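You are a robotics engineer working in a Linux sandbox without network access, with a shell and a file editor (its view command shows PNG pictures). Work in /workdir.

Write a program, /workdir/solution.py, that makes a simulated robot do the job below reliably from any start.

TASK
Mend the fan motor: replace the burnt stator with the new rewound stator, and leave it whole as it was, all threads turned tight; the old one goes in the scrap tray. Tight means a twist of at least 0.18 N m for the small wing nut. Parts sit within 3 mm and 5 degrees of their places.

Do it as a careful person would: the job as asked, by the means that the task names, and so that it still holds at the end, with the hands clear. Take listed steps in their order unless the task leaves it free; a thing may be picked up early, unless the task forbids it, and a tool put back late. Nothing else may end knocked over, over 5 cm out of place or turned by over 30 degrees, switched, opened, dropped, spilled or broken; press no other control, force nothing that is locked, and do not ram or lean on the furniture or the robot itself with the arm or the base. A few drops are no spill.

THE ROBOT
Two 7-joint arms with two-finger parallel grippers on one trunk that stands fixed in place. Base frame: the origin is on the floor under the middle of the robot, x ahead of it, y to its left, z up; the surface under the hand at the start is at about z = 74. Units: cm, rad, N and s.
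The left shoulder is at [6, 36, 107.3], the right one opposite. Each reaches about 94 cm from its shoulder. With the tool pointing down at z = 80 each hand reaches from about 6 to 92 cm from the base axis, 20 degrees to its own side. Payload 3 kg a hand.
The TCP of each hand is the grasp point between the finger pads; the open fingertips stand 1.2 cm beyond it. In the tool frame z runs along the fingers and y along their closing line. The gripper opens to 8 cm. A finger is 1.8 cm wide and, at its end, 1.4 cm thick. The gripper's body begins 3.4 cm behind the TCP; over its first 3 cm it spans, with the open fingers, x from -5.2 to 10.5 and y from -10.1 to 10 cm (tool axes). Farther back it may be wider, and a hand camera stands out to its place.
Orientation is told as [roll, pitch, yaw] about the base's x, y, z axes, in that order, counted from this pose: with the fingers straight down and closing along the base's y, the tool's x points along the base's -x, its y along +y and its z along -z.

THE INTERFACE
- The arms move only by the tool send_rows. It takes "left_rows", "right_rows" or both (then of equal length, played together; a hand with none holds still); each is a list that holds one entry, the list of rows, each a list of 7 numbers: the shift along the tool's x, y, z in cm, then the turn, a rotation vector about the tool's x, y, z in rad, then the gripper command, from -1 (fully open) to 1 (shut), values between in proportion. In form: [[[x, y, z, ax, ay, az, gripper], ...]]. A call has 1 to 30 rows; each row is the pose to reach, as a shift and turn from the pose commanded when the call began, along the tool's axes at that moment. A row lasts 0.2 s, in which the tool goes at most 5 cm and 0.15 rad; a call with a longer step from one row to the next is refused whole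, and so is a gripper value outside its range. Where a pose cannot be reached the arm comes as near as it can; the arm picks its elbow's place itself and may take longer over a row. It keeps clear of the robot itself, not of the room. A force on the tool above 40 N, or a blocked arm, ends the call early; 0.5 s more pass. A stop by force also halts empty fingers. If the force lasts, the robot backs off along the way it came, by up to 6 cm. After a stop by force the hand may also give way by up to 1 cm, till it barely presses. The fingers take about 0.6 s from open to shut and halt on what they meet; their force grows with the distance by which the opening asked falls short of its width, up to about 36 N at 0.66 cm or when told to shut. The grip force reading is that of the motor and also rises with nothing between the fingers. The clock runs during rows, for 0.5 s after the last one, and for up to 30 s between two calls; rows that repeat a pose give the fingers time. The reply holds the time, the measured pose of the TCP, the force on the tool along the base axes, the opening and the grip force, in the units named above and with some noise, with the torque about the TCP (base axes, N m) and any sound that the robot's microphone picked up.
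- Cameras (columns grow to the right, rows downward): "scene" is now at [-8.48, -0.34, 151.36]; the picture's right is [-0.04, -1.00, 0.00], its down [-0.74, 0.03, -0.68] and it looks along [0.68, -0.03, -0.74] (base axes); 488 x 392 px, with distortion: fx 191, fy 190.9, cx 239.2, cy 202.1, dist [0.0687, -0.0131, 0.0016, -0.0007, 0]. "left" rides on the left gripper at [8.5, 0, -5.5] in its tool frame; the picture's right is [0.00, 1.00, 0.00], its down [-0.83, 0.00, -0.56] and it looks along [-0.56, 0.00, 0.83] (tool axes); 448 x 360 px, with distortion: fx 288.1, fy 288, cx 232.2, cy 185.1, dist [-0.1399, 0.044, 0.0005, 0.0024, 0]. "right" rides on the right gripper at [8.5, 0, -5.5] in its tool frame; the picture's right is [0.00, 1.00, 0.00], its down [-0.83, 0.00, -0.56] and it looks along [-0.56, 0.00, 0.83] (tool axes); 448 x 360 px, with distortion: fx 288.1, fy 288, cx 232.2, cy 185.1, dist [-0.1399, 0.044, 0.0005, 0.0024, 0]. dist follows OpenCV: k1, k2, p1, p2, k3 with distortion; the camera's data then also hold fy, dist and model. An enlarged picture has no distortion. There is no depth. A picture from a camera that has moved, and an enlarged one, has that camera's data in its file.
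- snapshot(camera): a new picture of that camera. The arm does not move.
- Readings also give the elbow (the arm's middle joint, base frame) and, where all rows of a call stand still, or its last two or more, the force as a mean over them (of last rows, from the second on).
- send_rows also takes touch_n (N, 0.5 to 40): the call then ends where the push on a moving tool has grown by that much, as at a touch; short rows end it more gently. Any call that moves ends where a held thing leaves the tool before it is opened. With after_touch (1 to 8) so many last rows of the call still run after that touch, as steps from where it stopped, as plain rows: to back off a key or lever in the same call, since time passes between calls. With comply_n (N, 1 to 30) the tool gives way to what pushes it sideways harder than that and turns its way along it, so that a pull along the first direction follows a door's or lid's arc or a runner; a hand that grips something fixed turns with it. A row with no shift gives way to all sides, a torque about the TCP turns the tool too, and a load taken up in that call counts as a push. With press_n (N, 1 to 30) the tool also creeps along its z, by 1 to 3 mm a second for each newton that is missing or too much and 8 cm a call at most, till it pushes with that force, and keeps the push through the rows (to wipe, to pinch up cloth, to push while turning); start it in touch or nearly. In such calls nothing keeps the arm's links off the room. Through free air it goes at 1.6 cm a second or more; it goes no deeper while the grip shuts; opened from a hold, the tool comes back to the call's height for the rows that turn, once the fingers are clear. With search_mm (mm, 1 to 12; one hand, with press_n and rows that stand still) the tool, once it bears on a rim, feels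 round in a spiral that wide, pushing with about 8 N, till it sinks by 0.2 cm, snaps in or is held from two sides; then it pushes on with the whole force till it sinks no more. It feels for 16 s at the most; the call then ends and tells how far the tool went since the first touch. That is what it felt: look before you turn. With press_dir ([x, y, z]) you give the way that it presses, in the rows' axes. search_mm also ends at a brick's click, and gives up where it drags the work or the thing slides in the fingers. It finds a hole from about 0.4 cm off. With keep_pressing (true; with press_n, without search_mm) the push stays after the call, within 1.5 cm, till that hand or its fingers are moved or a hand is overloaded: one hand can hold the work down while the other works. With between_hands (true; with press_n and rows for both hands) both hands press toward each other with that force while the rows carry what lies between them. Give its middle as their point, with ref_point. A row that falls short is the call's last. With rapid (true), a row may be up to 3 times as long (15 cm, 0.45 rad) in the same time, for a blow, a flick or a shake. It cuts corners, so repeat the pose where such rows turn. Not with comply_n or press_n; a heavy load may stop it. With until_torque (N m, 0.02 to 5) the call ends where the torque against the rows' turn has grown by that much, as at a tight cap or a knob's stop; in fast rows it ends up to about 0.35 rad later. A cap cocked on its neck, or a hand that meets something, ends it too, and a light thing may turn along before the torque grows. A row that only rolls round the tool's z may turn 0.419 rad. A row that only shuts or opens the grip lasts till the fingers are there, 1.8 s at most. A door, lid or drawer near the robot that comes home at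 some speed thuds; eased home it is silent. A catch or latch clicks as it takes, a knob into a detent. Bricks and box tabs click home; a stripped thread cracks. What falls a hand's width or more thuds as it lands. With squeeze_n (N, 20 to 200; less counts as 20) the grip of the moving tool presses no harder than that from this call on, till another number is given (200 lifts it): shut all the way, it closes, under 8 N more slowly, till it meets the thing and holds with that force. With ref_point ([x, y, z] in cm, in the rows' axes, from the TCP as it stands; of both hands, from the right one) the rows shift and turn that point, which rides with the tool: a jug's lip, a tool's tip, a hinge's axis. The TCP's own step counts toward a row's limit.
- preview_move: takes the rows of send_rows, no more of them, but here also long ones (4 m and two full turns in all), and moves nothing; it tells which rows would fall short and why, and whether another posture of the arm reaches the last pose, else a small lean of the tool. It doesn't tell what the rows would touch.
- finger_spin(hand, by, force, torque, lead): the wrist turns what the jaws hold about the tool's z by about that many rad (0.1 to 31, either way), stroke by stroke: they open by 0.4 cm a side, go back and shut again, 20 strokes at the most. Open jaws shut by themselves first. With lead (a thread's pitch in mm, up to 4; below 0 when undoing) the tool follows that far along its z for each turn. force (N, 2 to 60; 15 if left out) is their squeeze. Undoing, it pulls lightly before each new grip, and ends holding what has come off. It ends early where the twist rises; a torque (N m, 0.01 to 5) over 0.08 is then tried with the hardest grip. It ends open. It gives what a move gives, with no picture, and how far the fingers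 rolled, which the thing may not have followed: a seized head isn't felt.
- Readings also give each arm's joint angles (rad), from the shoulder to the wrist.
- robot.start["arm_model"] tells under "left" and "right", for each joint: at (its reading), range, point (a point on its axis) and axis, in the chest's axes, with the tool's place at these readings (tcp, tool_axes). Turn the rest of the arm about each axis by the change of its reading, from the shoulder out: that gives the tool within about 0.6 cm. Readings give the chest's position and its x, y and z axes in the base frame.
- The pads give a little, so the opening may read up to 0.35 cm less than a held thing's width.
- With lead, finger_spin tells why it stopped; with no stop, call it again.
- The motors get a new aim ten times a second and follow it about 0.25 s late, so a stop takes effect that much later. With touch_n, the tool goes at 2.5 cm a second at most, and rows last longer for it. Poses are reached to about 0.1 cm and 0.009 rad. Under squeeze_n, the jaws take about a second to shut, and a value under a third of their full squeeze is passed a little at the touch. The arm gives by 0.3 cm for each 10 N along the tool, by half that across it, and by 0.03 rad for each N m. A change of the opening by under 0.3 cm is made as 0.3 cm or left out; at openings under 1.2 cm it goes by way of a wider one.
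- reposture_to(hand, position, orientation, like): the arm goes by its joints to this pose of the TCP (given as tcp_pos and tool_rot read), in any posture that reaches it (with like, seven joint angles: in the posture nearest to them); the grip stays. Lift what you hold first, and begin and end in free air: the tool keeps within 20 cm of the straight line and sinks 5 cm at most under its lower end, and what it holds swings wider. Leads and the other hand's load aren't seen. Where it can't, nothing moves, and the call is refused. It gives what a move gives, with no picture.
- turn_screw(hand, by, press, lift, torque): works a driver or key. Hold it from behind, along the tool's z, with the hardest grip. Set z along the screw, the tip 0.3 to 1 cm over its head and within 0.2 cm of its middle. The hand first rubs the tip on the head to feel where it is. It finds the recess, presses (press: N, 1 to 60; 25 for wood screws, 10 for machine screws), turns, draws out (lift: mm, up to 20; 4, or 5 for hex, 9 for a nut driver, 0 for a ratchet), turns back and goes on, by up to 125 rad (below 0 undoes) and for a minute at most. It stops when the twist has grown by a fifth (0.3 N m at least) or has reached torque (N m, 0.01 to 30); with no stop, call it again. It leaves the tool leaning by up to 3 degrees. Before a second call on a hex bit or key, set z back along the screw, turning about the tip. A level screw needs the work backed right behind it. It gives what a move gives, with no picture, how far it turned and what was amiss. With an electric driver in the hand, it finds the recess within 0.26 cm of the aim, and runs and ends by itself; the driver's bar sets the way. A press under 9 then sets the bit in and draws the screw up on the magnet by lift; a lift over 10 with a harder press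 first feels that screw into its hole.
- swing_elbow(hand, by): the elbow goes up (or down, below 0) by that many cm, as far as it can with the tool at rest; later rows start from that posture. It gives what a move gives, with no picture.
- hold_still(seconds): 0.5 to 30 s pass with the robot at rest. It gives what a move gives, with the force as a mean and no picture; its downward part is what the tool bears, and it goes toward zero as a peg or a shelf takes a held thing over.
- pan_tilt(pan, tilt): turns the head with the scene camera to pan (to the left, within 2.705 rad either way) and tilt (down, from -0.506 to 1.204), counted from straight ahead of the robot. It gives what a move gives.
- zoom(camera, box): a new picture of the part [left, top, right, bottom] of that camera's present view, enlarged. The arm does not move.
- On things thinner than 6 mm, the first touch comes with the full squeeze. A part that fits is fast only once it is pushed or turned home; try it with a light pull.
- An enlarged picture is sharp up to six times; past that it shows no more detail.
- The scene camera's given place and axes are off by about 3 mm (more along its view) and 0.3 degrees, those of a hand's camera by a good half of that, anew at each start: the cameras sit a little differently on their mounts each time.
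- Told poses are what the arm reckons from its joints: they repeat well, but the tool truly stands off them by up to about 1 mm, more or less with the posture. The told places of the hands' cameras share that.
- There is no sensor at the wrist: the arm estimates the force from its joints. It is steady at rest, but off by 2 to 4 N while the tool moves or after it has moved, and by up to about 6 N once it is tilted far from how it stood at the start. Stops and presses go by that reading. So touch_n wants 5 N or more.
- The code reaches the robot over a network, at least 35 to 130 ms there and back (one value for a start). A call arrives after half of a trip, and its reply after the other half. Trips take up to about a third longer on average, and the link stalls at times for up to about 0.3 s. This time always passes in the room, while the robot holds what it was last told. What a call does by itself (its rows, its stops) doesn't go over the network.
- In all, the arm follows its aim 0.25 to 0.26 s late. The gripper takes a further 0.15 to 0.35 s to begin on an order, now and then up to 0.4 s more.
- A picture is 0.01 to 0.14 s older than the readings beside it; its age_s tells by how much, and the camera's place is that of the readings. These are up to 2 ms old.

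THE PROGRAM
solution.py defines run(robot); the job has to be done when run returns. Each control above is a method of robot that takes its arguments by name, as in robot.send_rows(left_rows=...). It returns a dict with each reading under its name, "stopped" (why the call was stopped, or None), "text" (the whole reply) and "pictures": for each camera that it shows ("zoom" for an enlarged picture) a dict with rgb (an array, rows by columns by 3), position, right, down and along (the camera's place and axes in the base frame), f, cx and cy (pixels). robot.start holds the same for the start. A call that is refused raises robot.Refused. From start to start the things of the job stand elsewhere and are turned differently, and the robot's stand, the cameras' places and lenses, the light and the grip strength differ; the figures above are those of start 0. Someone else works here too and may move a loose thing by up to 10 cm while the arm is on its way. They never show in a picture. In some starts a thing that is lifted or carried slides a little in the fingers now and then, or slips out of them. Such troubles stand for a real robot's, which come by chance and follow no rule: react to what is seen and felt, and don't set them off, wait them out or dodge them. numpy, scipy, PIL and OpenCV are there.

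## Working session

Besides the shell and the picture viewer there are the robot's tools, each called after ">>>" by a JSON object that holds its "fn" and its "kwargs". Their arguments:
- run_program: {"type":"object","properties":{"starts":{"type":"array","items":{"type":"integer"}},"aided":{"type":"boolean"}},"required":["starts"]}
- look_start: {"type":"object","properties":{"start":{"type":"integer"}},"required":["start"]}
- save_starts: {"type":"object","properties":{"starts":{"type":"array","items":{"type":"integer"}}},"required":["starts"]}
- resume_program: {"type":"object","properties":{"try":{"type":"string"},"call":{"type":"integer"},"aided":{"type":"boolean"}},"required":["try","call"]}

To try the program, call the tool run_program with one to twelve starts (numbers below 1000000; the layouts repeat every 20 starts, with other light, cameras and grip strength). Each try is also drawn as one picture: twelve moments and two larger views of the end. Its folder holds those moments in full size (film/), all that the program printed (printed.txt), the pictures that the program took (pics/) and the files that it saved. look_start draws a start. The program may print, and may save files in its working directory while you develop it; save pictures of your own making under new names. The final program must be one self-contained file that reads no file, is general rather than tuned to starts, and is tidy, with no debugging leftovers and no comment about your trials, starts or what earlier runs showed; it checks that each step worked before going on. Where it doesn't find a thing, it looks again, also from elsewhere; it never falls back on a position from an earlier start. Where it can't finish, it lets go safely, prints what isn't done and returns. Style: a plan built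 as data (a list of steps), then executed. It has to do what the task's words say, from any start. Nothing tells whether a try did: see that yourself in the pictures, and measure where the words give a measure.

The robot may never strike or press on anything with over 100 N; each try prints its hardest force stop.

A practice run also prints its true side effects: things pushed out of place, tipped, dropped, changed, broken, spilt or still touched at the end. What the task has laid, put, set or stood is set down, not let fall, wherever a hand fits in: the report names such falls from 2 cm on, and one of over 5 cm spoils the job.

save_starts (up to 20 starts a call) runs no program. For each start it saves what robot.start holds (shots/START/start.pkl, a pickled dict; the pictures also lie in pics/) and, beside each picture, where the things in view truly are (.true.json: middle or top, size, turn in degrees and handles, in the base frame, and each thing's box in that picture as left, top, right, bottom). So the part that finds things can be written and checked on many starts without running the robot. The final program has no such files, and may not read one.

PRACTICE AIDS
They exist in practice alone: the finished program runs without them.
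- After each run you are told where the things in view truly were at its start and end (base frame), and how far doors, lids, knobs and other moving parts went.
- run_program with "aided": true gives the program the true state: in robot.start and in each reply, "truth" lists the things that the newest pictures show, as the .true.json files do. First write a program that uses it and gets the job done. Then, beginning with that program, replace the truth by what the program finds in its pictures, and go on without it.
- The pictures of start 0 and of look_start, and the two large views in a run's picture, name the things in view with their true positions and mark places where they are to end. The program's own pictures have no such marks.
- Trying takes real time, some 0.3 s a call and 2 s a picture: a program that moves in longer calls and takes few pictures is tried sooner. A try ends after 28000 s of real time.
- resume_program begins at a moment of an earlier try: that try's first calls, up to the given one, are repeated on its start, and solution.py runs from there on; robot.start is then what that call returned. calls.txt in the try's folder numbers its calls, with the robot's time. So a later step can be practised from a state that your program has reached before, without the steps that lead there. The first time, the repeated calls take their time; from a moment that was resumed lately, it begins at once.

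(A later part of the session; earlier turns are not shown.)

```bash
cd /workdir; cat src/c_vision.py
```

```text
# ---------------------------------------------------------------- outlines

def circle(radius, height, side=0, at=(0, 0), count=48):
    """Samples of an edge: point, direction, and the brighter side (1 the left or inner, -1 the other, 0 either)."""
    turns = np.arange(count) * 2 * np.pi / count
    return np.array([(*(vec(*at, height) + radius * toward(a)), *toward(a + np.pi / 2), side) for a in turns])


def lines(corners, spacing, side=0):
    samples = []
    for a, b in zip(np.array(corners, float), np.array(corners[1:], float)):
        count = max(round(norm(b - a) / spacing), 1)
        samples += [(*(a + (b - a) * (k + 0.5) / count), *((b - a) / norm(b - a)), side) for k in range(count)]
    return np.array(samples)


def turned(edges, angle):
    turn = spin(up(angle)).T
    return np.hstack([edges[:, :3] @ turn, edges[:, 3:6] @ turn, edges[:, 6:]])


class Outline:
    """What a thing shows: fixed edges, the flanks of rods, and solids that hide what lies behind them.

    Rods and solids are upright cylinders (x, y, radius, bottom, top). Detail is in pixels per cm.
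    The outline repeats after a turn by the period; a fit counts from the least score on.
    A long thing has two ends, which are outlines of their own, and shows other, ragged edges when it has fallen over.
    """

    def __init__(self, detail, least, edges, solids=(), rods=(), period=0.0, ends=(), fallen=()):
        self.detail, self.least, self.rods, self.period, self.ends = detail, least, rods, period, ends
        self.edges, self.fallen = np.vstack(edges), fallen
        self.solids = np.array([*solids, *rods], float).reshape(-1, 5)
        self.middle = self.edges[:, :3].mean(0)
        self.extent = norm(self.edges[:, :3] - self.middle).max()
        self.small = self.extent < 4.5
        rims = [circle(radius, z, at=(x, y), count=16) for x, y, radius, low, high in self.solids for z in (*np.arange(low, high, 1.0), high)]
        self.points = np.vstack([np.zeros((1, 7)), self.edges, *rims])[:, :3]
        x, y, radius, bottom, top = self.solids.T
        self.bulk = np.average([x, y, (bottom + top) / 2], 1, radius ** 2 * (top - bottom)) if len(x) else self.middle

    def edges_at(self, pose):
        return np.vstack(self.fallen) if self.fallen and pose.tilt > 75 * DEG else self.edges

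    def allowance(self, pose):
        """What is added to the score for ragged edges."""
        return np.interp(abs(pose.tilt / DEG - vec(*FALLEN)).min(), (2, 9), (0.1, 0)) if self.fallen else 0.0

    def seen_from(self, eye, pose):
        """The edges in the thing's own frame, with the flanks that its rods turn to the eye."""
        edges, eye = [self.edges_at(pose)], pose.inv() @ eye
        for x, y, radius, bottom, top in self.rods:
            sight = level(eye - vec(x, y, 0))
            for way in (-1, 1) if norm(sight) > 1.5 * radius else ():
                foot = vec(x, y, 0) + radius * toward(np.arctan2(sight[1], sight[0]) + way * np.arccos(radius / norm(sight)))
                edges.append(lines([foot + up(bottom), foot + up(top)], (top - bottom) / 14))
        return np.vstack(edges)


def hidden(points, eye, solids):
    """Which of the points lie behind one of the solids."""
    ray, start = (eye - points)[:, None], points[:, None, :2] - solids[:, :2]
    rise = np.where(abs(ray[..., 2]) < 1e-6, 1e-6, ray[..., 2])
    ends = np.clip([(solids[:, k] + skin - points[:, 2:]) / rise for k, skin in ((3, 0.03), (4, -0.03))], 0, 1)
    low, high = ends.min(0), ends.max(0)
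    nearest = np.clip(-(start * ray[..., :2]).sum(-1) / ((ray[..., :2] ** 2).sum(-1) + 1e-9), low, high)
    return ((high > low) & (norm(start + nearest[..., None] * ray[..., :2]) < solids[:, 2] - 0.025)).any(1)


def screened(points, eye, screens, margin=0.0):
    """Which of the points lie behind one of the screens (a pose and its solids), grown by the margin."""
    behind = np.zeros(len(points), bool)
    for pose, solids in screens:
        behind[~behind] = hidden(pose.inv() @ points[~behind], pose.inv() @ eye, solids + vec(0, 0, 1, -1, 1) * margin)
    return behind


def finger_solids(width):
    parts = [(-0.3, 0.72, 0.72, -1, 1.1), (0.3, 0.72, 0.72, -1, 1.1), (0, 1.3, 1.1, -2.2, -0.6), (0, 2.0, 1.3, -5, -2)]
    return np.array([(x, way * (y + width / 2), *rest) for x, y, *rest in parts for way in (-1, 1)])


WING = [(0.7, 0.19), (1.01, 0.29), (1.66, 0.94), (1.675, 1.46), (1.525, 1.71), (1.05, 1.725), (0.54, 0.86)]
LUG = [(7.05, 1.16), (8.4, 0.9), (8.9, 0.39)]
PAD = [(0.9, 4.91, 0.7), (0.9, 4.91, -0.55), (0.9, 4.79, -0.55), (0.9, 3.88, -1.49)]
STUDS = [(*(STUD_RADIUS * toward(angle))[:2], 0.29, 5.4, STUD_TOP - 0.15) for angle in STUD_ANGLES]
RIM = [(7.99 * x - 0.9 * dx, 8.46 * y - 0.9 * dy, 2.6) for x, y, dx, dy in
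       ((1, -1, 0, -1), (1, 1, 0, 1), (1, 1, 1, 0), (-1, 1, -1, 0), (-1, 1, 0, 1), (-1, -1, 0, -1), (-1, -1, -1, 0), (1, -1, 1, 0))]
SHAFT_END = [circle(0.481, 11.68, -1, count=32), circle(0.747, 11.55, count=32)]
HOLES = [circle(0.35, 2.85, -1, 1.927 * toward(angle * DEG)[:2], 14) for angle in range(30, 360, 60)]
STATOR_RIM = [circle(5.2, 1.5), circle(5.2, 2.85), circle(0.747, 11.55, count=16)]
EAR = np.vstack([lines([(x, y, 3.2) for x, y in LUG + [(x, -y) for x, y in LUG[::-1]]], 0.25), circle(0.375, 3.2, 0, (STUD_RADIUS, 0), 12)])

OUTLINES = {
    'housing': Outline(7, 0.45, [circle(8.98, 5.2, count=64), circle(5.36, 5.8, -1, count=64), *[circle(0.19, 9.74, 0, stud[:2], 8) for stud in STUDS]],
                       [(0, 0, 8.9, 1, 5.15)], STUDS, 120 * DEG),
    'stator': Outline(8, 0.55, SHAFT_END + HOLES, [(0, 0, 5.1, 1.5, 2.8), (0, 0, 0.9, 2.8, 4.2)], [(0, 0, 0.746, 4.3, 11.53)], 60 * DEG,
                      (Outline(8, 0, SHAFT_END), Outline(8, 0, HOLES, period=60 * DEG)), STATOR_RIM),
    'shaft': Outline(20, 0.4, [circle(0.481, 11.68, -1), circle(0.747, 11.55)]),
    'bearing': Outline(18, 0.42, [circle(1.507, 0.79, -1), circle(1.066, 0.83, 1), circle(0.818, 0.67, count=24), circle(1.752, 0.92)], [(0, 0, 1.7, 0, 0.65)]),
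    'ring': Outline(18, 0.5, [circle(1.494, 0.68, count=64), circle(0.777, 0.7)], [(0, 0, 1.48, 0, 0.65)]),
    'cover': Outline(8, 0.42, [circle(4.605, 3.04, 1, count=64), circle(5.19, 3.035, -1, count=64), circle(7.1, 2.53), circle(0.835, 4.93, -1, count=24),
                         *[turned(EAR, angle) for angle in STUD_ANGLES]],
                     [(0, 0, 7.0, 0, 2.4), (0, 0, 2.25, 2.4, 4.85), *[(*stud[:2], 0.85, 2.7, 3.1) for stud in STUDS]], period=120 * DEG),
    'capacitor': Outline(14, 0.46, [*[circle(1.21, z, count=32) for z in (0.04, 1.59)], *[circle(0.79, z, count=20) for z in (0.04, 1.59)],
                                    circle(1.355, 1.48, 1, (CAN, 0)), circle(1.31, 5.14, 0, (CAN, 0)), circle(1.36, 0.03, 0, (CAN, 0), 32)],
                         [(1.45, 0, 0.55, 0.1, 1.45)], [(0, 0, 1.21, 0.05, 1.58), (CAN, 0, 1.352, 0.05, 5.1)], 360 * DEG),
    'nut': Outline(22, 0.38, [circle(0.648, 0.755, count=32), circle(0.685, 0.015, count=24), *[circle(0.341, z, count=20) for z in (0.015, 0.755)],
                        *[lines([(way * x, y, z) for x, z in WING], 0.12) for way in (-1, 1) for y in (-0.143, 0.143)]],
                   [(0, 0, 0.66, 0.05, 0.72), *[(way * x, 0, 0.14, np.interp(x, (0.7, 1, 1.6), (0.25, 0.35, 1.0)), min(1.7 * x - 0.2, 1.67))
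                                                for way in (-1, 1) for x in np.arange(0.7, 1.6, 0.11)]], period=180 * DEG),
    'stud': Outline(30, 0.38, [circle(0.199, 1.29, count=24), circle(0.397, 0, -1, count=24)], rods=[(0, 0, 0.299, 0.05, 1.15)]),
    'tray': Outline(4, 0.65, [lines(RIM + RIM[:1], 0.5)], period=180 * DEG),
    'leaflet': Outline(2, 0.6, [lines([(0, -21, 0), (0, 21, 0), (13.5, 21, 26.5), (13.5, -21, 26.5), (0, -21, 0)], 0.8, -1)], period=360 * DEG),
    'fingers': Outline(20, 0.6, [lines([(x, way * y, z) for x, y, z in PAD], 0.06, way) for way in (-1, 1)]),
}


# ---------------------------------------------------------------- pictures

NEAREST = 3.0


def camera_pose(picture):
    return Pose(picture['position'], np.array([picture['right'], picture['down'], picture['along']]).T)


class View:
    """A picture without distortion, with its camera and with the solids that may stand in the way."""

    def __init__(self, picture, screens=()):
        self.pose = camera_pose(picture)
        self.f, self.centre = picture['f'], vec(picture['cx'], picture['cy'])
        self.rgb = cv2.GaussianBlur(picture['rgb'].astype(np.float32), (0, 0), 0.8)
        self.size, self.screens = vec(*self.rgb.shape[1::-1]), screens

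    def project(self, points):
        local = self.pose.inv() @ points
        return self.centre + self.f * local[..., :2] / np.maximum(local[..., 2:], 0.1)

    def ground(self, pixels, height):
        """The points at that height which these pixels show."""
        rays = np.insert((pixels - self.centre) / self.f, 2, 1.0, axis=-1) @ self.pose.R.T
        return self.pose.p + rays * (height - self.pose.p[2]) / np.minimum(rays[..., 2:], -0.01)

    def shows(self, point):
        return (abs(self.project(point) - self.size / 2) < self.size / 2).all()

    def scale(self, point):
        return self.f / max((self.pose.inv() @ point)[2], NEAREST)

    def edges(self, outline, pose):
        """The outline's visible samples: their points, pixels, normals in the picture, and brighter sides."""
        edges = outline.seen_from(self.pose.p, pose)
        points = pose @ edges[:, :3]
        pixels = self.project(points)
        along = self.project(points + 0.01 * edges[:, 3:6] @ pose.R.T) - pixels
        seen = (pixels > 3).all(1) & (pixels < self.size - 4).all(1)
        seen[seen] = ~screened(points[seen], self.pose.p, [(pose, outline.solids), *self.screens])
        normals = along[:, ::-1] * (1, -1) / (norm(along)[:, None] + 1e-9)
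        return points[seen], pixels[seen], normals[seen], edges[seen, 6]

    def share_seen(self, outline, pose):
        """How much of the side that the thing turns to the camera is in the picture and not behind something."""
        points = outline.seen_from(self.pose.p, pose)[:, :3]
        return len(self.edges(outline, pose)[0]) / max((~hidden(points, pose.inv() @ self.pose.p, outline.solids)).sum(), 1)

    def edge_offsets(self, pixels, normals, sides, reach):
        """How far along each normal the likeliest edge lies, and how clear it is."""
        steps = np.arange(-2 * np.ceil(reach) - 2, 2 * np.ceil(reach) + 3) / 2
        profile = 0
        for aside in (-1.5, 0, 1.5):
            track = (pixels + aside * normals[:, ::-1] * (-1, 1))[:, None] + steps[:, None] * normals[:, None]
            profile = profile + cv2.remap(self.rgb, track.astype(np.float32), None, cv2.INTER_LINEAR, borderMode=cv2.BORDER_REPLICATE)
        slope = (profile[:, 2:] - profile[:, :-2]) / (profile.mean((1, 2), keepdims=True) + 45)
        slope = np.sqrt((slope ** 2).mean(2)) * (slope.mean(2) * sides[:, None] >= 0)
        before, middle, after, steps = slope[:, :-2], slope[:, 1:-1], slope[:, 2:], steps[2:-2]
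        clear = (middle >= np.maximum(before, after)) * middle / (middle + 0.03)
        peak = np.arange(len(pixels)), np.argmax(clear * np.exp(-0.5 * (steps / reach) ** 2), 1)
        rest = (after - before)[peak] / np.maximum((2 * middle - before - after)[peak], 1e-6)
        return steps[peak[1]] + np.clip(rest, -1, 1) / 4, clear[peak]


class Matcher:
    """Rates poses of an outline by how well its edges run along those of a scaled-down view."""

    def __init__(self, view, outline, point, reach, coarse=1.0):
        self.view, self.outline = view, outline
        self.zoom = min(outline.detail / coarse / view.scale(point), 1.0)
        self.step = 2.5 / (self.zoom * view.scale(point) * outline.extent)
        self.reach = int(reach * view.scale(point) * self.zoom) + 2
        small = np.log(cv2.resize(view.rgb, None, fx=self.zoom, fy=self.zoom, interpolation=cv2.INTER_AREA) + 12)
        dx, dy = (cv2.Sobel(small, -1, *order) / 8 for order in ((1, 0), (0, 1)))
        power = (dx ** 2 + dy ** 2).mean(2) + 0.02 ** 2
        field = [dx.mean(2) / np.sqrt(power), dy.mean(2) / np.sqrt(power), (dx ** 2 - dy ** 2).mean(2) / power, 2 * (dx * dy).mean(2) / power]
        self.field = np.pad(np.stack(field, -1), [(self.reach + 1,) * 2] * 2 + [(0, 0)])

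    def samples(self, pose):
        """The outline's visible samples: their points, normals in the picture, cells of the field, and weights on it."""
        points, pixels, normals, sides = self.view.edges(self.outline, pose)
        (x, y), half = normals.T, 1 - abs(sides) / 2
        weights = np.stack([sides * x / 2, sides * y / 2, half * (x * x - y * y), half * 2 * x * y], 1).astype(np.float32)
        return points, normals, np.round((pixels + 0.5) * self.zoom - 0.5).astype(int).T + self.reach + 1, weights

    def weakest(self, pose):
        """The score of the edges that run the way which fits worst. A chance line in the picture earns little of it."""
        _, normals, (u, v), weights = self.samples(pose)
        shares = (normals @ toward(np.pi / 12 * np.arange(12))[:2]) ** 2
        return ((weights * self.field[v, u]).sum(1) @ shares / (shares.sum(0) + 7.5)).min()

    def slide(self, pose, reach=None):
        """The best score within reach (in pixels) of the pose, and the pose shifted level to where it is found."""
        reach = self.reach if reach is None else min(reach, self.reach)
        points, _, (u, v), weights = self.samples(pose)
        if len(points) < 20:
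            return 0.0, pose
        windows = np.lib.stride_tricks.sliding_window_view(self.field, (2 * reach + 1,) * 2, (0, 1))
        scores = np.tensordot(weights, windows[v - reach, u - reach], 2) / (len(points) + 15)
        shift = vec(*np.unravel_index(scores.argmax(), scores.shape)[::-1]) - reach
        middle = points.mean(0)
        return float(scores.max()), pose.moved(self.view.ground(self.view.project(middle) + shift / self.zoom, middle[2]) - middle)


COARSE = 1.6


def nudged(pose, change, pivot):
    turn = spin(change[3:])
    return Pose(pivot + change[:3] + turn @ (pose.p - pivot), turn @ pose.R)


def steps_over(limit, step):
    return np.arange(-(limit // step), limit // step + 1) * step


def variants(matcher, pose, height=0.0, tilt=0.0, yaw=0.0):
    """Poses that show in the same part of the view, and differ from this one by up to that much."""
    outline, eye, step = matcher.outline, matcher.view.pose.p, matcher.step
    pivot, slender = pose @ outline.middle, max(np.ptp(outline.edges[:, 2]) / outline.extent, 1)
    tilts = steps_over(tilt, 2 * step / slender)
    return [nudged(pose, vec(*(eye - pivot) * share, *(vec(x, y, 0) + turn * pose.R[:, 2])), pivot)
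            for share in steps_over(height / abs(eye - pivot)[2], 0.8 * step)
            for turn in steps_over(min(yaw, outline.period / 2), step) for x in tilts for y in tilts]


def leaders(fits, outline, count):
    """The best of the scored poses, without those that lie close to a better one."""
    poses = []
    for _, pose in sorted(fits, key=first, reverse=True):
        if len(poses) < count and all(norm(pose @ outline.points - other @ outline.points).mean() > 4 / outline.detail for other in poses):
            poses.append(pose)
    return poses


def rough_fit(matcher, pose, spread, step):
    """Betters a pose that was found with coarser steps, in tilt, in yaw and in height."""
    for limits in ((0, spread.tilt, 0), (0, 0, min(spread.yaw, step + spread.tilt / 2)), (spread.height / 2, 0, 0)):
        _, pose = max((matcher.slide(variant, 6) for variant in variants(matcher, pose, *limits)), key=first)
    return pose


def fine_fit(view, outline, pose, guess, spread):
    """Draws the outline onto the nearest edges of the view, held to the guess as far as the spread says."""
    doubt = vec(spread.aside, spread.aside, spread.height, spread.tilt, spread.tilt, max(spread.yaw, 0.01)) / 2
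    for share in (2.5, 1.8, 1.2, 0.8, 0.6, 0.6):
        pivot = pose @ outline.middle
        points, pixels, normals, sides = view.edges(outline, pose)
        if len(points) < 20:
            break
        reach = max(share * view.scale(pivot) / outline.detail, 1.5)
        offsets, clear = view.edge_offsets(pixels, normals, sides, reach)
        pull = np.insert(normals, 2, -(normals * (pixels - view.centre)).sum(1) / view.f, axis=1) @ view.pose.R.T
        pull *= view.f / (view.pose.inv() @ points)[:, 2:]
        slopes = np.hstack([pull, np.cross(points - pivot, pull)])
        weight = clear * 25 / len(points) / max(0.012 * view.scale(pivot), 0.4) ** 2
        away, change = vec(*(pivot - guess @ outline.middle), *rotvec(pose.R @ guess.R.T)), np.zeros(6)
        for _ in range(5):
            trust = weight / (1 + ((offsets - slopes @ change) * 3 / reach) ** 2)
            change = np.linalg.solve(slopes.T * trust @ slopes + np.diag(doubt ** -2), slopes.T * trust @ offsets - away / doubt ** 2)
        pose = nudged(pose, change, pivot)
    return pose


def swung(view, pose, fixed, loose):
    """The pose, swung about one end of the thing till the other end lies where it is best seen."""
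    pivot, old = pose @ fixed.middle, pose.R @ (loose.middle - fixed.middle)
    matcher = Matcher(view, loose, pivot + old, 0.6 * norm(old))
    _, found = max((matcher.slide(variant) for variant in variants(matcher, pose, 1.5, 0, np.pi)), key=first)
    sight = view.pose.p + np.linspace(0.5, 1.5, 400)[:, None] * (found @ loose.middle - view.pose.p) - pivot
    new = sight[np.argmin(abs(norm(sight) - norm(old)) + 0.05 * norm(sight - old))]
    return Pose(pivot, Rotation.align_vectors([new], [old])[0].as_matrix() @ found.R) @ Pose(-fixed.middle)


def locate(view, outline, guess, spread):
    """The pose near the guess that fits the view best, and its score between 0 and 1."""
    if (view.pose.inv() @ guess @ outline.middle)[2] < NEAREST:
        return 0.0, guess
    coarse, fine = (Matcher(view, outline, guess @ outline.middle, spread.aside, k) for k in (COARSE, 1))
    fits = [coarse.slide(pose) for pose in variants(coarse, guess, spread.height, 0, spread.yaw)]
    poses = [rough_fit(fine, pose, spread, coarse.step) for pose in leaders(fits, outline, 4)]
    best = max((fine.slide(fine_fit(view, outline, pose, guess, spread), 0) for pose in [guess, *poses]), key=first)
    for ends in (outline.ends, outline.ends[::-1], outline.ends):
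        if ends and best[0] < outline.least + 0.17:
            pose = swung(view, best[1], *ends)
            best = max(best, fine.slide(fine_fit(view, outline, pose, pose, Spread(2.5, 2.5, 10, 10)), 0), key=first)
    return best[0] + outline.allowance(best[1]), best[1]


def scan(view, outline, point, reach, tilts):
    """The best fit of a thing that rests on the point's level, at one of the tilts and in any yaw."""
    matcher, fine, starts, fits = Matcher(view, outline, point, reach, COARSE), Matcher(view, outline, point, 0), [], []
    for tilt in tilts:
        turns = [spin(up(yaw)) @ spin((tilt * DEG, 0, 0)) for yaw in np.arange(0, 2 * np.pi if tilt else outline.period + 1e-3, matcher.step)]
        height = point[2] - (outline.points @ turns[0][2]).min() + turns[0][2] @ outline.bulk
        middle = view.ground(view.project(point), height)
        starts += leaders([matcher.slide(Pose(middle - turn @ outline.bulk, turn)) for turn in turns], outline, 3)
    for start in starts:
        yaw = 60 if not outline.small and 0.1 < start.tilt < 1 else 6
        near = Spread(0.1 * outline.extent, min(0.1 * outline.extent, 0.5), 14 if outline.extent < 9 else 1, yaw)
        score, pose = locate(view, outline, start, near)
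        if outline.small:
            score = (score + fine.weakest(pose)) / 2
        unlikely = 0.06 * (pose.tilt > 150 * DEG)
        fits.append((score * min(view.share_seen(outline, pose) / 0.8, 1) - unlikely, pose))
    return max(fits, key=first)


def levelled(kind, pose, limit=6 * DEG):
    """Takes out a tilt that is too small to be told from such a thing's outline."""
    if kind in ('stator', 'cover') or pose.tilt > limit:
        return pose
    middle = OUTLINES[kind].middle
    return upright(pose @ middle, pose.yaw) @ Pose(-middle)


GRID = 0.4
AREA = np.stack(np.meshgrid(np.arange(10, 110, GRID), np.arange(-75, 75, GRID), [0], indexing='ij'), -1)[:, :, 0]


def bare_mat(view, cells):
    """Which cells of a level grid are in the picture, and which of them show the mat's green."""
    pixels = view.project(cells)
    shown = ((pixels > 1) & (pixels < view.size - 2)).all(-1)
    blur = norm(cells[0, 1] - cells[0, 0]) / 3 * view.scale(view.ground(view.size / 2, cells[0, 0, 2]))
    colours = np.log(cv2.remap(cv2.GaussianBlur(view.rgb, (0, 0), blur), pixels.astype(np.float32), None, cv2.INTER_LINEAR) + 12)
    green = colours[..., 1] - colours[..., 0]
    return shown, shown & (green > 0.55 * np.percentile(green[shown | ~shown.any()], 85))


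def at_cells(grid, points):
    """The values of a grid over AREA at these points."""
    cells = np.clip(np.round((points - AREA[0, 0])[..., :2] / GRID).astype(int), 0, np.array(grid.shape) - 1)
    return grid[cells[..., 0], cells[..., 1]]


def stands_out(view, outline, pose, table, room):
    """From 0 to 1, how well the mat shows round the thing, where nothing known hides it, and not through it."""
    middle = view.ground(view.project(pose @ outline.bulk), table)
    steps = np.linspace(-2, 2, 60) * outline.extent * view.scale(pose.p) / view.scale(middle)
    cells = middle + np.stack(np.meshgrid(steps, steps, [0]), -1)[:, :, 0]
    shown, mat = bare_mat(view, cells)
    shown &= at_cells(room, cells) > 0.5
    shown[shown] = ~screened(cells[shown], view.pose.p, view.screens, 0.5)
    mat = mat[shown]
    within, near, far = (screened(cells[shown], view.pose.p, [(pose, outline.solids)], by) for by in (0, 0.25, 0.8))
    return min(2.5 * np.r_[~mat[within], [1] * 5].mean(), np.r_[mat[far & ~near], [1] * 20].mean())


def depth_within(mask):
    return cv2.distanceTransform(np.pad(mask, 1).astype(np.uint8), cv2.DIST_L2, 5)[1:-1, 1:-1] * GRID


def bench_of(mat):
    """For each cell, how far it lies within the outline of the mat."""
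    wide = cv2.morphologyEx(mat.astype(np.uint8), cv2.MORPH_OPEN, np.ones((15, 15)))
    contours = cv2.findContours(wide, cv2.RETR_EXTERNAL, cv2.CHAIN_APPROX_SIMPLE)[0]
    if not contours:
        raise Trouble('the bench is not seen')
    return depth_within(cv2.fillConvexPoly(0 * wide, cv2.convexHull(max(contours, key=cv2.contourArea)), 1))


def blobs(mask, thickness, spacing):
    """Points that cover the parts of the mask which are that thick, the thickest first."""
    depth, points = depth_within(mask), []
    while depth.max() >= thickness / 2:
        points.append(AREA[np.unravel_index(depth.argmax(), depth.shape)])
        depth[norm(AREA - points[-1]) < spacing + depth.max() / 2] = 0
    return points


class Camera:
    def __init__(self, link, name, arm=None):
        self.link, self.name, self.arm = link, name, arm
        self.lens = link.robot.start['pictures'][name]
        pose = camera_pose(self.lens)
        self.mount = self.carrier.inv() @ pose
        self.offset = pose.R.T @ (pose.p - self.carrier.p)

    @property
    def carrier(self):
        return self.arm.pose if self.arm else Pose()

    def look(self, points, others=()):
        """An enlarged picture that just holds the points."""
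        lens = self.lens
        size, focal = vec(*lens['rgb'].shape[1::-1]), vec(lens['f'], lens.get('fy', lens['f']))
        local = (self.carrier @ self.mount).inv() @ points
        rays = np.clip(local[:, :2] / np.maximum(local[:, 2:], 0.5), -0.65 * size / focal, 0.65 * size / focal)
        bent = cv2.projectPoints(np.insert(rays, 2, 1, axis=1), np.zeros(3), np.zeros(3), np.eye(3), vec(*lens.get('dist', [0] * 5)))[0]
        pixels = np.clip(bent[:, 0] * focal + (lens['cx'], lens['cy']), 0, size)
        half = size / 2 * np.clip((np.ptp(pixels, axis=0) / size).max(), 1 / 6, 1)
        middle = np.clip((pixels.min(0) + pixels.max(0)) / 2, half, size - half)
        box = [float(x) for x in (*(middle - half), *(middle + half))]
        screens = [(thing.pose, OUTLINES[thing.kind].solids) for thing in others if thing.kind in OUTLINES]
        if self.arm:
            screens.append((self.arm.pose, finger_solids(self.arm.width)))
        view = View(self.link.call('zoom', camera=self.name, box=box)['pictures']['zoom'], screens)
        view.pose.p = self.carrier.p + view.pose.R @ self.offset
        return view

    def frame(self, outline, pose, spread, others):
        corners = box_points((-1, -1, -1), (1, 1, 1), 9) * (vec(spread.aside, spread.aside, spread.height) * 0.7 + 0.2)
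        return self.look(np.vstack([pose @ outline.edges_at(pose)[::3, :3] + corner for corner in corners]), others)

    def calibrate(self):
        """Learns where the camera truly sits, from the look of its own open fingers."""
        outline, spread = OUTLINES['fingers'], Spread(0.7, 0.7, 0.01, 0)
        view = self.frame(outline, self.arm.pose, spread, ())
        view.screens = ()
        score, pose = locate(view, outline, self.arm.pose, spread)
        if score < outline.least:
            raise Trouble(f'the {self.name} camera does not see its fingers')
        self.offset = view.pose.R.T @ (view.pose.p - pose.p)

    def fit(self, kind, guess, spread, others):
        """The score and the pose of such a thing near the guess."""
        outline = OUTLINES[kind]
        view = self.frame(outline, guess, spread, others)
        if kind == 'stator':
            spread = Spread(spread.aside, spread.height, spread.tilt / DEG, 30)
        score, pose = locate(view, outline, guess, spread)
        if kind == 'stator':
            pose = pose @ upright(up(0), -(guess.inv() @ pose).yaw)
        return score, levelled(kind, pose)

    def measure(self, kind, guess, spread, others):
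        """The pose of such a thing near the guess, or None."""
        score, pose = self.fit(kind, guess, spread, others)
        return pose if score > OUTLINES[kind].least else None

    def spot(self, kind, point, reach, table, room, others):
        """The score and the pose of such a thing that rests near the point."""
        outline = OUTLINES[kind]
        span = outline.extent + reach
        view = self.look(point + box_points((-span, -span, 0), (span, span, outline.points[:, 2].max()), 99), others)
        score, pose = scan(view, outline, point, reach, SHAPES[kind].rests)
        if outline.small:
            score -= np.interp(stands_out(view, outline, pose, table, room), (0.55, 0.8), (0.15, 0))
        return score, levelled(kind, pose)
```

```bash
cd /workdir; cat src/b_shapes.py; cat /tmp/p8.py
```

```text
# ---------------------------------------------------------------- the things

STUD_ANGLES = (0.0, 120 * DEG, 240 * DEG)
STUD_RADIUS = 8.0
STUD_TOP = 9.8
SHAFT_TOP = 11.7
CAN = 3.05
NUT_SEAT, NUT_FREE, PITCH, THREAD = 8.5, 9.1, 0.1, 6.0
LEAN = 45 * DEG
FALLEN = (90, 117)    # the tilts, in degrees, of a stator on its rim and on its side


class Spread:
    """How far a thing may be from where it is expected: sideways, in height, in tilt and in yaw."""

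    def __init__(self, aside, height, tilt, yaw):
        self.aside, self.height, self.tilt, self.yaw = aside, height, tilt * DEG, yaw * DEG


ROUGH, RESTING, FLAT = Spread(2.5, 2.0, 4, 15), Spread(1.0, 0.3, 3, 12), Spread(3.0, 0.1, 0.3, 90)
HELD, SLID, SWUNG, SLIDING = Spread(0.6, 0.7, 8, 8), Spread(1.0, 2.4, 8, 8), Spread(1.2, 1.2, 35, 25), Spread(0.4, 2.0, 3, 0)
SHIFTED, CREPT, TURNED = Spread(2.0, 0.2, 1, 0), Spread(2.0, 0.2, 1, 15), Spread(2.5, 0.2, 1, 55)
SPUN, SHAFT = Spread(1.1, 0.7, 1, 90), Spread(0.8, 0.4, 0.5, 0)


@dataclass
class Shape:
    """The room a kind of thing takes, how it is held, and where it goes in the motor."""
    columns: list             # upright cylinders: x, y, radius, top
    grip: tuple = None        # the TCP's place on it
    grip_width: float = 0.0
    opening: float = 0.0      # of the fingers as they come down
    grip_yaws: tuple = None   # None where any will do
    lean: float = 0.0         # of the hand
    seat: float = 0.0         # its height in the motor
    entry: float = 0.0        # the height at which it comes free
    rests: tuple = (0,)       # tilts in degrees at which it may lie
    waist: tuple = None       # where it is taken when the usual grip will not do

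    @property
    def radius(self):
        return max(np.hypot(x, y) + radius for x, y, radius, _ in self.columns)


def studs(radius, top):
    return [(*(STUD_RADIUS * toward(angle))[:2], radius, top) for angle in STUD_ANGLES]


SHAPES = {
    'housing': Shape([(0, 0, 9.0, 5.2), (0, 0, 6.9, 6.6), (0, 9.6, 1.6, 1.2), (0, -9.6, 1.6, 1.2), *studs(0.3, STUD_TOP)]),
    'stator': Shape([(0, 0, 5.2, 3.5), (0, 0, 0.75, SHAFT_TOP)], (0, 0, 10.2), 1.5, 4.0, seat=3.0, entry=6.8,
                    rests=(0, 18, 44, *FALLEN), waist=(0, 0, 9.0)),
    'bearing': Shape([(0, 0, 1.75, 1.1)], (0, 0, 1.58), 3.4, 5.2, lean=LEAN, seat=7.2, entry=14.7,
                     rests=(0, 90), waist=(0, 0, 0.55)),
    'ring': Shape([(0, 0, 1.5, 0.7)], (0, 0, 1.58), 2.9, 4.8, lean=LEAN, seat=8.3, entry=14.7,
                  rests=(0, 90), waist=(0, 0, 0.35)),
    'cover': Shape([(0, 0, 7.2, 3.2), (0, 0, 2.3, 5.0), *studs(1.0, 3.3)], (0, 0, 4.95), 4.55, 6.5, lean=LEAN, seat=5.2, entry=11.2,
                   rests=(0, 22, 44)),
    'capacitor': Shape([(0, 0, 1.2, 1.6), (CAN, 0, 1.45, 5.2)], (CAN, 0, 3.4), 2.7, 4.6, (0.0,), seat=10.2, entry=14.7,
                       rests=(0, 90, -90, 180), waist=(CAN, 0, 3.8)),
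    'nut': Shape([(0, 0, 1.7, 1.8)], (0, 0, 2.0), 3.3, 4.6, (90 * DEG, -90 * DEG), seat=NUT_SEAT, entry=STUD_TOP,
                 rests=(0, 92, 118, 180), waist=(0, 0, 1.2)),
    'tray': Shape([(0, 0, 8, 0.4), *[(x, y, 2.0, 3.0) for x in np.arange(-6, 7, 2) for y in np.arange(-6.5, 7, 1.85) if max(abs(x), abs(y)) > 5.9]]),
    'leaflet': Shape([(x + 1.5, y, 1.5, min(2 * x + 1.5, 26.5)) for x in np.arange(0, 18, 1.5) for y in range(-20, 21, 2)]),
    'block': Shape([(0, 0, 7.8, 2.6)]),
    'lump': Shape([(0, 0, 3.5, 2.6)]),
}


class Thing:
    def __init__(self, name, kind, pose, mounted=False):
        self.name, self.kind, self.shape = name, kind, SHAPES[kind]
        self.pose, self.spread, self.mounted = pose, ROUGH, mounted

    def underside(self):
        """Points all over the thing's footprint, in its own frame."""
        turn = np.array([toward(a) for a in np.arange(0, 2 * np.pi, 0.15)])
        return np.vstack([(x, y, 0) + r * turn for x, y, radius, _ in self.shape.columns for r in np.arange(radius, 0, -0.6)])


class Terrain:
    """The heights of everything on the bench, each thing grown sideways by its margin."""
    CELL, LOW, CELLS = 0.2, vec(-10, -100), (650, 1000)

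    def __init__(self, margins, table):
        self.height = np.full(self.CELLS, table, np.float32)
        columns = [(thing.pose @ vec(x, y, top) + up(radius * np.sin(thing.pose.tilt) * (thing.pose.tilt > 40 * DEG)), radius + margin)
                   for thing, margin in margins.items() for x, y, radius, top in thing.shape.columns]
        for top, radius in sorted(columns, key=lambda column: column[0][2]):
            row, column = np.round((top[:2] - self.LOW) / self.CELL).astype(int)
            cv2.circle(self.height, (int(column), int(row)), round(radius / self.CELL), float(max(top[2], table)), -1)

    def under(self, points):
        cells = np.clip(np.round((points[..., :2] - self.LOW) / self.CELL).astype(int), 0, np.array(self.CELLS) - 1)
        return self.height[cells[..., 0], cells[..., 1]]

    def overlap(self, points):
        """How far the points would have to rise to be above it all."""
        return float((self.under(points) - points[..., 2]).max())

    def clearance(self, pose, hand):
        """How far the hand is above it all. The ends of its fingers may touch what a thing lies on."""
        return -self.overlap(pose @ hand + np.maximum(hand[:, 2:] - 0.3, 0) * up(1))


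exec(open('/workdir/dev/ev2.py').read().split("\nif __name__")[0])
import random
random.seed(1); kind=sys.argv[1]; O=OUTLINES[kind]; good=[]; bad=[]; T=[]; miss=[]
for run in sys.argv[2:]:
    L=load(run); K=[k for k,l in enumerate(L) if l['tag']=='spot' and l['kind']==kind and l['truth'] and k>40]
    near=[k for k in K if any(t['name'] in TN[kind][:1] and 30<t['tilt']<100 and norm(level(vec(*t['centre'])-L[k]['args'][0]))<6 and L[k]['args'][0][2]<75 for t in L[k]['truth'])]
    for k in sorted(set(random.sample(K,min(len(K),8))+random.sample(near,min(len(near),10)))):
        l=L[k]; t0=time.process_time(); s,p=scan(getview(l),O,*l['args'][:2],SHAPES[kind].rests); e=error(l,kind,p); T.append(time.process_time()-t0)
        ok=e is not None and norm(e[0][:2])<2 and abs(e[2]['tilt']-p.tilt/DEG)<8
        (good if ok else bad).append((round(float(s),2),run[4:],k,l['cam'][0],round(p.tilt/DEG),e and e[2]['tilt'],round(float(norm(e[0])),1) if e else 0))
        if k in near and not ok: miss.append(bad[-1])
print('good',sorted((g[0],g[5]) for g in good)); print('bad',len(bad),sorted(bad,reverse=True)[:8]); print('miss',len(miss),miss[:12],'time',np.mean(T))
```

```bash
cd /workdir; cat src/a_core.py; cat dev/ed.py; cat dev/fall.py; cat /tmp/o2
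```

```text
"""Mend the fan motor: strip it, swap the burnt stator for the rewound one, and build it up again.

Lengths are in cm and angles in rad. Poses are in the robot's base frame unless said otherwise.
"""
from collections import deque
from contextlib import suppress
from dataclasses import dataclass
from itertools import product

import cv2
import numpy as np
from scipy.spatial.transform import Rotation

DEG = np.pi / 180
FINGERS_DOWN = np.diag([-1.0, 1.0, -1.0])


class Trouble(Exception):
    """A step did not work out and may be tried again."""


# ---------------------------------------------------------------- geometry

def vec(*values):
    return np.array(values, float)


def up(height):
    return vec(0, 0, height)


def level(point):
    return point * vec(1, 1, 0)


def toward(angle):
    return vec(np.cos(angle), np.sin(angle), 0 * angle)


def wrap(angle, middle=0.0, period=2 * np.pi):
    """The angle, shifted by whole periods to lie nearest to middle."""
    return (angle - middle + period / 2) % period + middle - period / 2


def spin(rotvec):
    return Rotation.from_rotvec(rotvec).as_matrix()


def rotvec(matrix):
    return Rotation.from_matrix(matrix).as_rotvec()


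def norm(vector):
    return np.linalg.norm(vector, axis=-1)


def first(option):
    return option[0]


class Pose:
    def __init__(self, p=(0, 0, 0), R=np.eye(3)):
        self.p, self.R = vec(*p), R

    def __matmul__(self, other):
        if isinstance(other, Pose):
            return Pose(self @ other.p, self.R @ other.R)
        return other @ self.R.T + self.p

    def inv(self):
        return Pose(-self.R.T @ self.p, self.R.T)

    def moved(self, shift):
        return Pose(self.p + shift, self.R)

    def turned(self, angle, pivot=None):
        """Turned about the vertical through the pivot."""
        pivot = self.p if pivot is None else pivot
        return Pose(pivot + spin(up(angle)) @ (self.p - pivot), spin(up(angle)) @ self.R)

    def blend(self, other, share):
        return Pose(self.p + share * (other.p - self.p), spin(share * rotvec(other.R @ self.R.T)) @ self.R)

    def gap(self, other):
        return norm(other.p - self.p), norm(rotvec(other.R @ self.R.T))

    @property
    def yaw(self):
        return np.arctan2(-self.R[0, 1], self.R[1, 1])

    @property
    def tilt(self):
        return np.arccos(np.clip(self.R[2, 2], -1, 1))


def upright(p, yaw=0.0):
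    return Pose(p, spin(up(yaw)))


def hand_pose(p, yaw=0.0, lean=0.0):
    """A tool pose with a level closing line. A lean above 0 brings the camera over the fingertips."""
    return Pose(p, spin(up(yaw)) @ FINGERS_DOWN @ spin((0, lean, 0)))


def box_points(low, high, spacing=0.5):
    """Points on the faces of a box."""
    axes = [np.linspace(a, b, int(abs(b - a) / spacing) + 2) for a, b in zip(low, high)]
    points = np.stack(np.meshgrid(*axes), -1).reshape(-1, 3)
    return points[(np.isclose(points, low) | np.isclose(points, high)).any(1)]


# ---------------------------------------------------------------- the arms

HAND_BODY = np.vstack([
    box_points((-1.9, -10.1, -5.0), (1.9, 10.1, -3.4)),
    box_points((-2.4, -10.3, -7.5), (2.4, 10.3, -5.0)),
    box_points((-3.2, -10.4, -12.0), (3.2, 10.4, -7.5), 1.0),
    box_points((-5.2, -1.8, -8.2), (-2.0, 1.8, -4.5)),
    box_points((7.2, -1.8, -8.2), (10.5, 1.8, -4.8)),
    box_points((2.0, -1.0, -9.5), (7.2, 1.0, -6.5)),
    box_points((-4.4, -4.4, -24.0), (4.4, 4.4, -10.7), 1.0)])
HOME_JOINTS = [0.0, -0.6, -0.1, 2.7, -0.1, 1.0, -0.1]
GIVE = 0.045
TIP = 1.2


def hand_points(opening):
    """The hand's surface in the tool frame."""
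    finger = np.vstack([box_points((-0.9, 0, -0.6), (0.9, 1.4, TIP), 0.46), box_points((-1.0, 0.3, -3.4), (1.0, 2.4, -1.2))])
    finger += (0, opening / 2, 0)
    return np.vstack([HAND_BODY, finger, finger * (1, -1, 1)])


def tip_depth(pose):
    """How far the lowest corner of a fingertip lies under the TCP."""
    return 0.9 * abs(pose.R[2, 0]) + TIP * abs(pose.R[2, 2])


class Link:
    """The robot, with its newest readings."""

    def __init__(self, robot):
        self.robot, self.readings = robot, robot.start

    def call(self, name, **arguments):
        try:
            reply = getattr(self.robot, name)(**arguments)
        except self.robot.Refused as refusal:
            raise Trouble(f'{name} was refused: {refusal}')
        if 'left_tcp_pos' in reply:
            self.readings = reply
        return reply


class Arm:
    def __init__(self, link, side):
        self.link, self.side = link, side
        self.sign = 1 if side == 'left' else -1
        self.shoulder = vec(6, 36 * self.sign, 107.3)
        self.home = hand_pose((40, 40 * self.sign, 104))
        self.middle_yaw = -50 * DEG * self.sign
        self.opening = 8.0
        self.load, self.hold, self.load_width = None, None, 0.0

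    def read(self, name):
        return self.link.readings[f'{self.side}_{name}']

    @property
    def pose(self):
        return Pose(self.read('tcp_pos'), Rotation.from_euler('xyz', self.read('tool_rot')).as_matrix() @ FINGERS_DOWN)

    @property
    def width(self):
        return self.read('grip_width')

    @property
    def force(self):
        return vec(*self.read('wrist_force'))

    @property
    def twist(self):
        return self.read('ft_torque')[2]

    @property
    def joints(self):
        return vec(*self.read('joint angles'))

    def yaw_of(self, pose):
        """The pose's yaw, counted the way round that the wrist can go."""
        return wrap(pose.yaw, self.middle_yaw)

    def route(self, start, goal, spacing=1.0, turn=5 * DEG):
        """Poses on the straight line from start to goal. The wrist keeps to its range, and is upright amid a long turn."""
        yaw, swing = self.yaw_of(start), self.yaw_of(goal) - self.yaw_of(start)
        old, new = (rotvec(pose.turned(-pose.yaw).R @ FINGERS_DOWN) for pose in (start, goal))
        haste = max(abs(swing) / (120 * DEG), 1)
        bent = abs(swing) + norm(new - old) + (haste - 1) * (norm(old) + norm(new))
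        shares = np.linspace(0, 1, int(max(norm(goal.p - start.p) / spacing, bent / turn)) + 2)
        leans = [spin(old * max(1 - haste * s, 0) + new * max(1 - haste * (1 - s), 0)) for s in shares]
        return [Pose(start.p + s * (goal.p - start.p), lean @ FINGERS_DOWN).turned(yaw + s * swing) for s, lean in zip(shares, leans)]

    def rows(self, poses):
        here, rows, turn = self.pose.inv(), [], np.zeros(3)
        for step in (here @ pose for pose in poses):
            short = rotvec(step.R)
            long = short * (1 - 2 * np.pi / max(norm(short), 1e-9))
            turn = short if norm(short - turn) <= norm(long - turn) else long
            rows.append([float(x) for x in (*step.p, *turn, 1 - self.opening / 4)])
        return {f'{self.side}_rows': [rows]}

    def reaches(self, goals):
        """Whether the arm can go through these poses, one after the other."""
        poses = [self.pose]
        for goal in goals:
            poses += self.route(poses[-1], goal, 40, 70 * DEG)[1:]
        return 'every row is in reach' in self.link.call('preview_move', **self.rows(poses[1:31]))['text']

    def send(self, poses, **options):
        """One call of send_rows. Tells whether it ended at the touch or twist that was asked for."""
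        stop = self.link.call('send_rows', **self.rows(poses), **options)['stopped']
        if self.load and abs(self.width - self.load_width) > 0.45:
            self.load_width = self.width
            raise Trouble(f'the {self.load.name} slipped in the fingers')
        if stop and not ('as was asked' in stop or 'search_mm' in options):
            raise Trouble(f'the {self.side} arm stopped: {stop[:100]}')
        return bool(stop)

    def follow(self, poses, step=4.0, turn=0.13, slack=1.2, **options):
        """Goes through the poses, in rows no longer than step. Tells whether a touch ended it."""
        rows, last = [], self.pose
        for pose in poses:
            far, bent = last.gap(pose)
            count = int(max(far / step, bent / turn)) + 1
            rows += [last.blend(pose, (k + 1) / count) for k in range(count)]
            last = pose
        while rows:
            count = next((k for k, row in enumerate(rows) if k == 30 or self.pose.gap(row)[1] > 2.5), len(rows))
            batch, rows = rows[:count], rows[count:]
            if self.send(batch, **options):
                return True
            far, bent = self.pose.gap(batch[-1])
            if far > slack or bent > slack * 3.5 * DEG:
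                raise Trouble(f'the {self.side} arm fell short by {far:.1f} cm and {bent / DEG:.0f} degrees')
        return False

    def go(self, pose, step=4.0, **options):
        return self.follow([pose], step, **options)

    def shift(self, by, step=2.0, **options):
        return self.go(self.pose.moved(by), step, **options)

    def settle(self, pose, within=0.04):
        """Works off what friction in the joints has left of a move."""
        for _ in range(4):
            far, bent = self.pose.gap(pose)
            if far < within and bent < 0.3 * DEG:
                return
            if self.go(pose, 1.0, touch_n=10):
                raise Trouble(f'the {self.side} hand met something')

    def ease(self):
        """Gives way till the hand no longer pushes or pulls."""
        if abs(self.force[2]) > 5:
            self.shift(up(self.force[2] * GIVE), 0.4, slack=2.5)

    def unwind(self):
        """At home, brings the elbow back up if the joints have wandered into another posture."""
        if abs(self.joints - HOME_JOINTS).max() > 0.8 and not self.load:
            with suppress(Trouble):
                self.link.call('reposture_to', hand=self.side, position=self.read('tcp_pos'), orientation=[0, 0, 0], like=HOME_JOINTS)

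    def take(self, thing):
        self.load, self.hold, self.load_width = thing, thing.pose.inv() @ self.pose, self.width

    def set_fingers(self, opening):
        self.opening = opening
        self.send([self.pose])

    def press(self, newtons, rows=6, **options):
        """Pushes straight down with that force."""
        down = [float(x) for x in self.pose.R.T @ up(-1)]
        self.send([self.pose] * rows, press_n=newtons, press_dir=down, **options)


A='/workdir/src/a_core.py'; V='/workdir/src/c_vision.py'; J='/workdir/src/d_job.py'; B='/workdir/src/b_shapes.py'; X='/workdir/src/x_check.py'
def sub(f,a,b):
    s=open(f).read(); assert s.count(a)==1,(f,a,s.count(a)); open(f,'w').write(s.replace(a,b))
def block(f,a,b,new):
    """replace from the start of a up to the start of b"""
    s=open(f).read(); assert s.count(a)==1,(f,a,s.count(a)); i=s.index(a); j=s.index(b,i+1); open(f,'w').write(s[:i]+new+s[j:])
def fall(job,name):
    t=job.things[name]
    if LAST['dropped']: return job.scrap(name)
    LAST['dropped']=True
    arm,hold,_=job.approach(t,lambda t:[(0.0,upright(job.housing.pose.p+up(6),a*DEG)) for a in range(0,360,15)]); job.pick_up(arm,t,hold)
    C=job.housing.pose.p; d=level(job.things['tray'].pose.p-C); d/=norm(d)
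    start=hand_pose(C+up(21.3),arm.pose.yaw); job.travel(arm,start)
    rows=arm.rows([start.moved(d*k) for k in (2,4,6,8,10,12,13,13,13,13)]); k=RNG.choice([1,2,2,3])
    for row in rows[f'{arm.side}_rows'][0][k:]: row[6]=1-2.5/4
    job.link.call('send_rows',**rows); job.link.call('hold_still',seconds=1.5); print(f' INJECTED {name} row {k}',truth_near(job,t))
    arm.send([arm.pose]*2)
    raise Trouble('not dropped')
def quiet(job,name):
    LAST['dropped']=True; job.scrap(name)
STEPS=PLAN[:15]+[(quiet,'burnt stator')]+[(fall,'burnt stator')]*3+PLAN[16:24]
```

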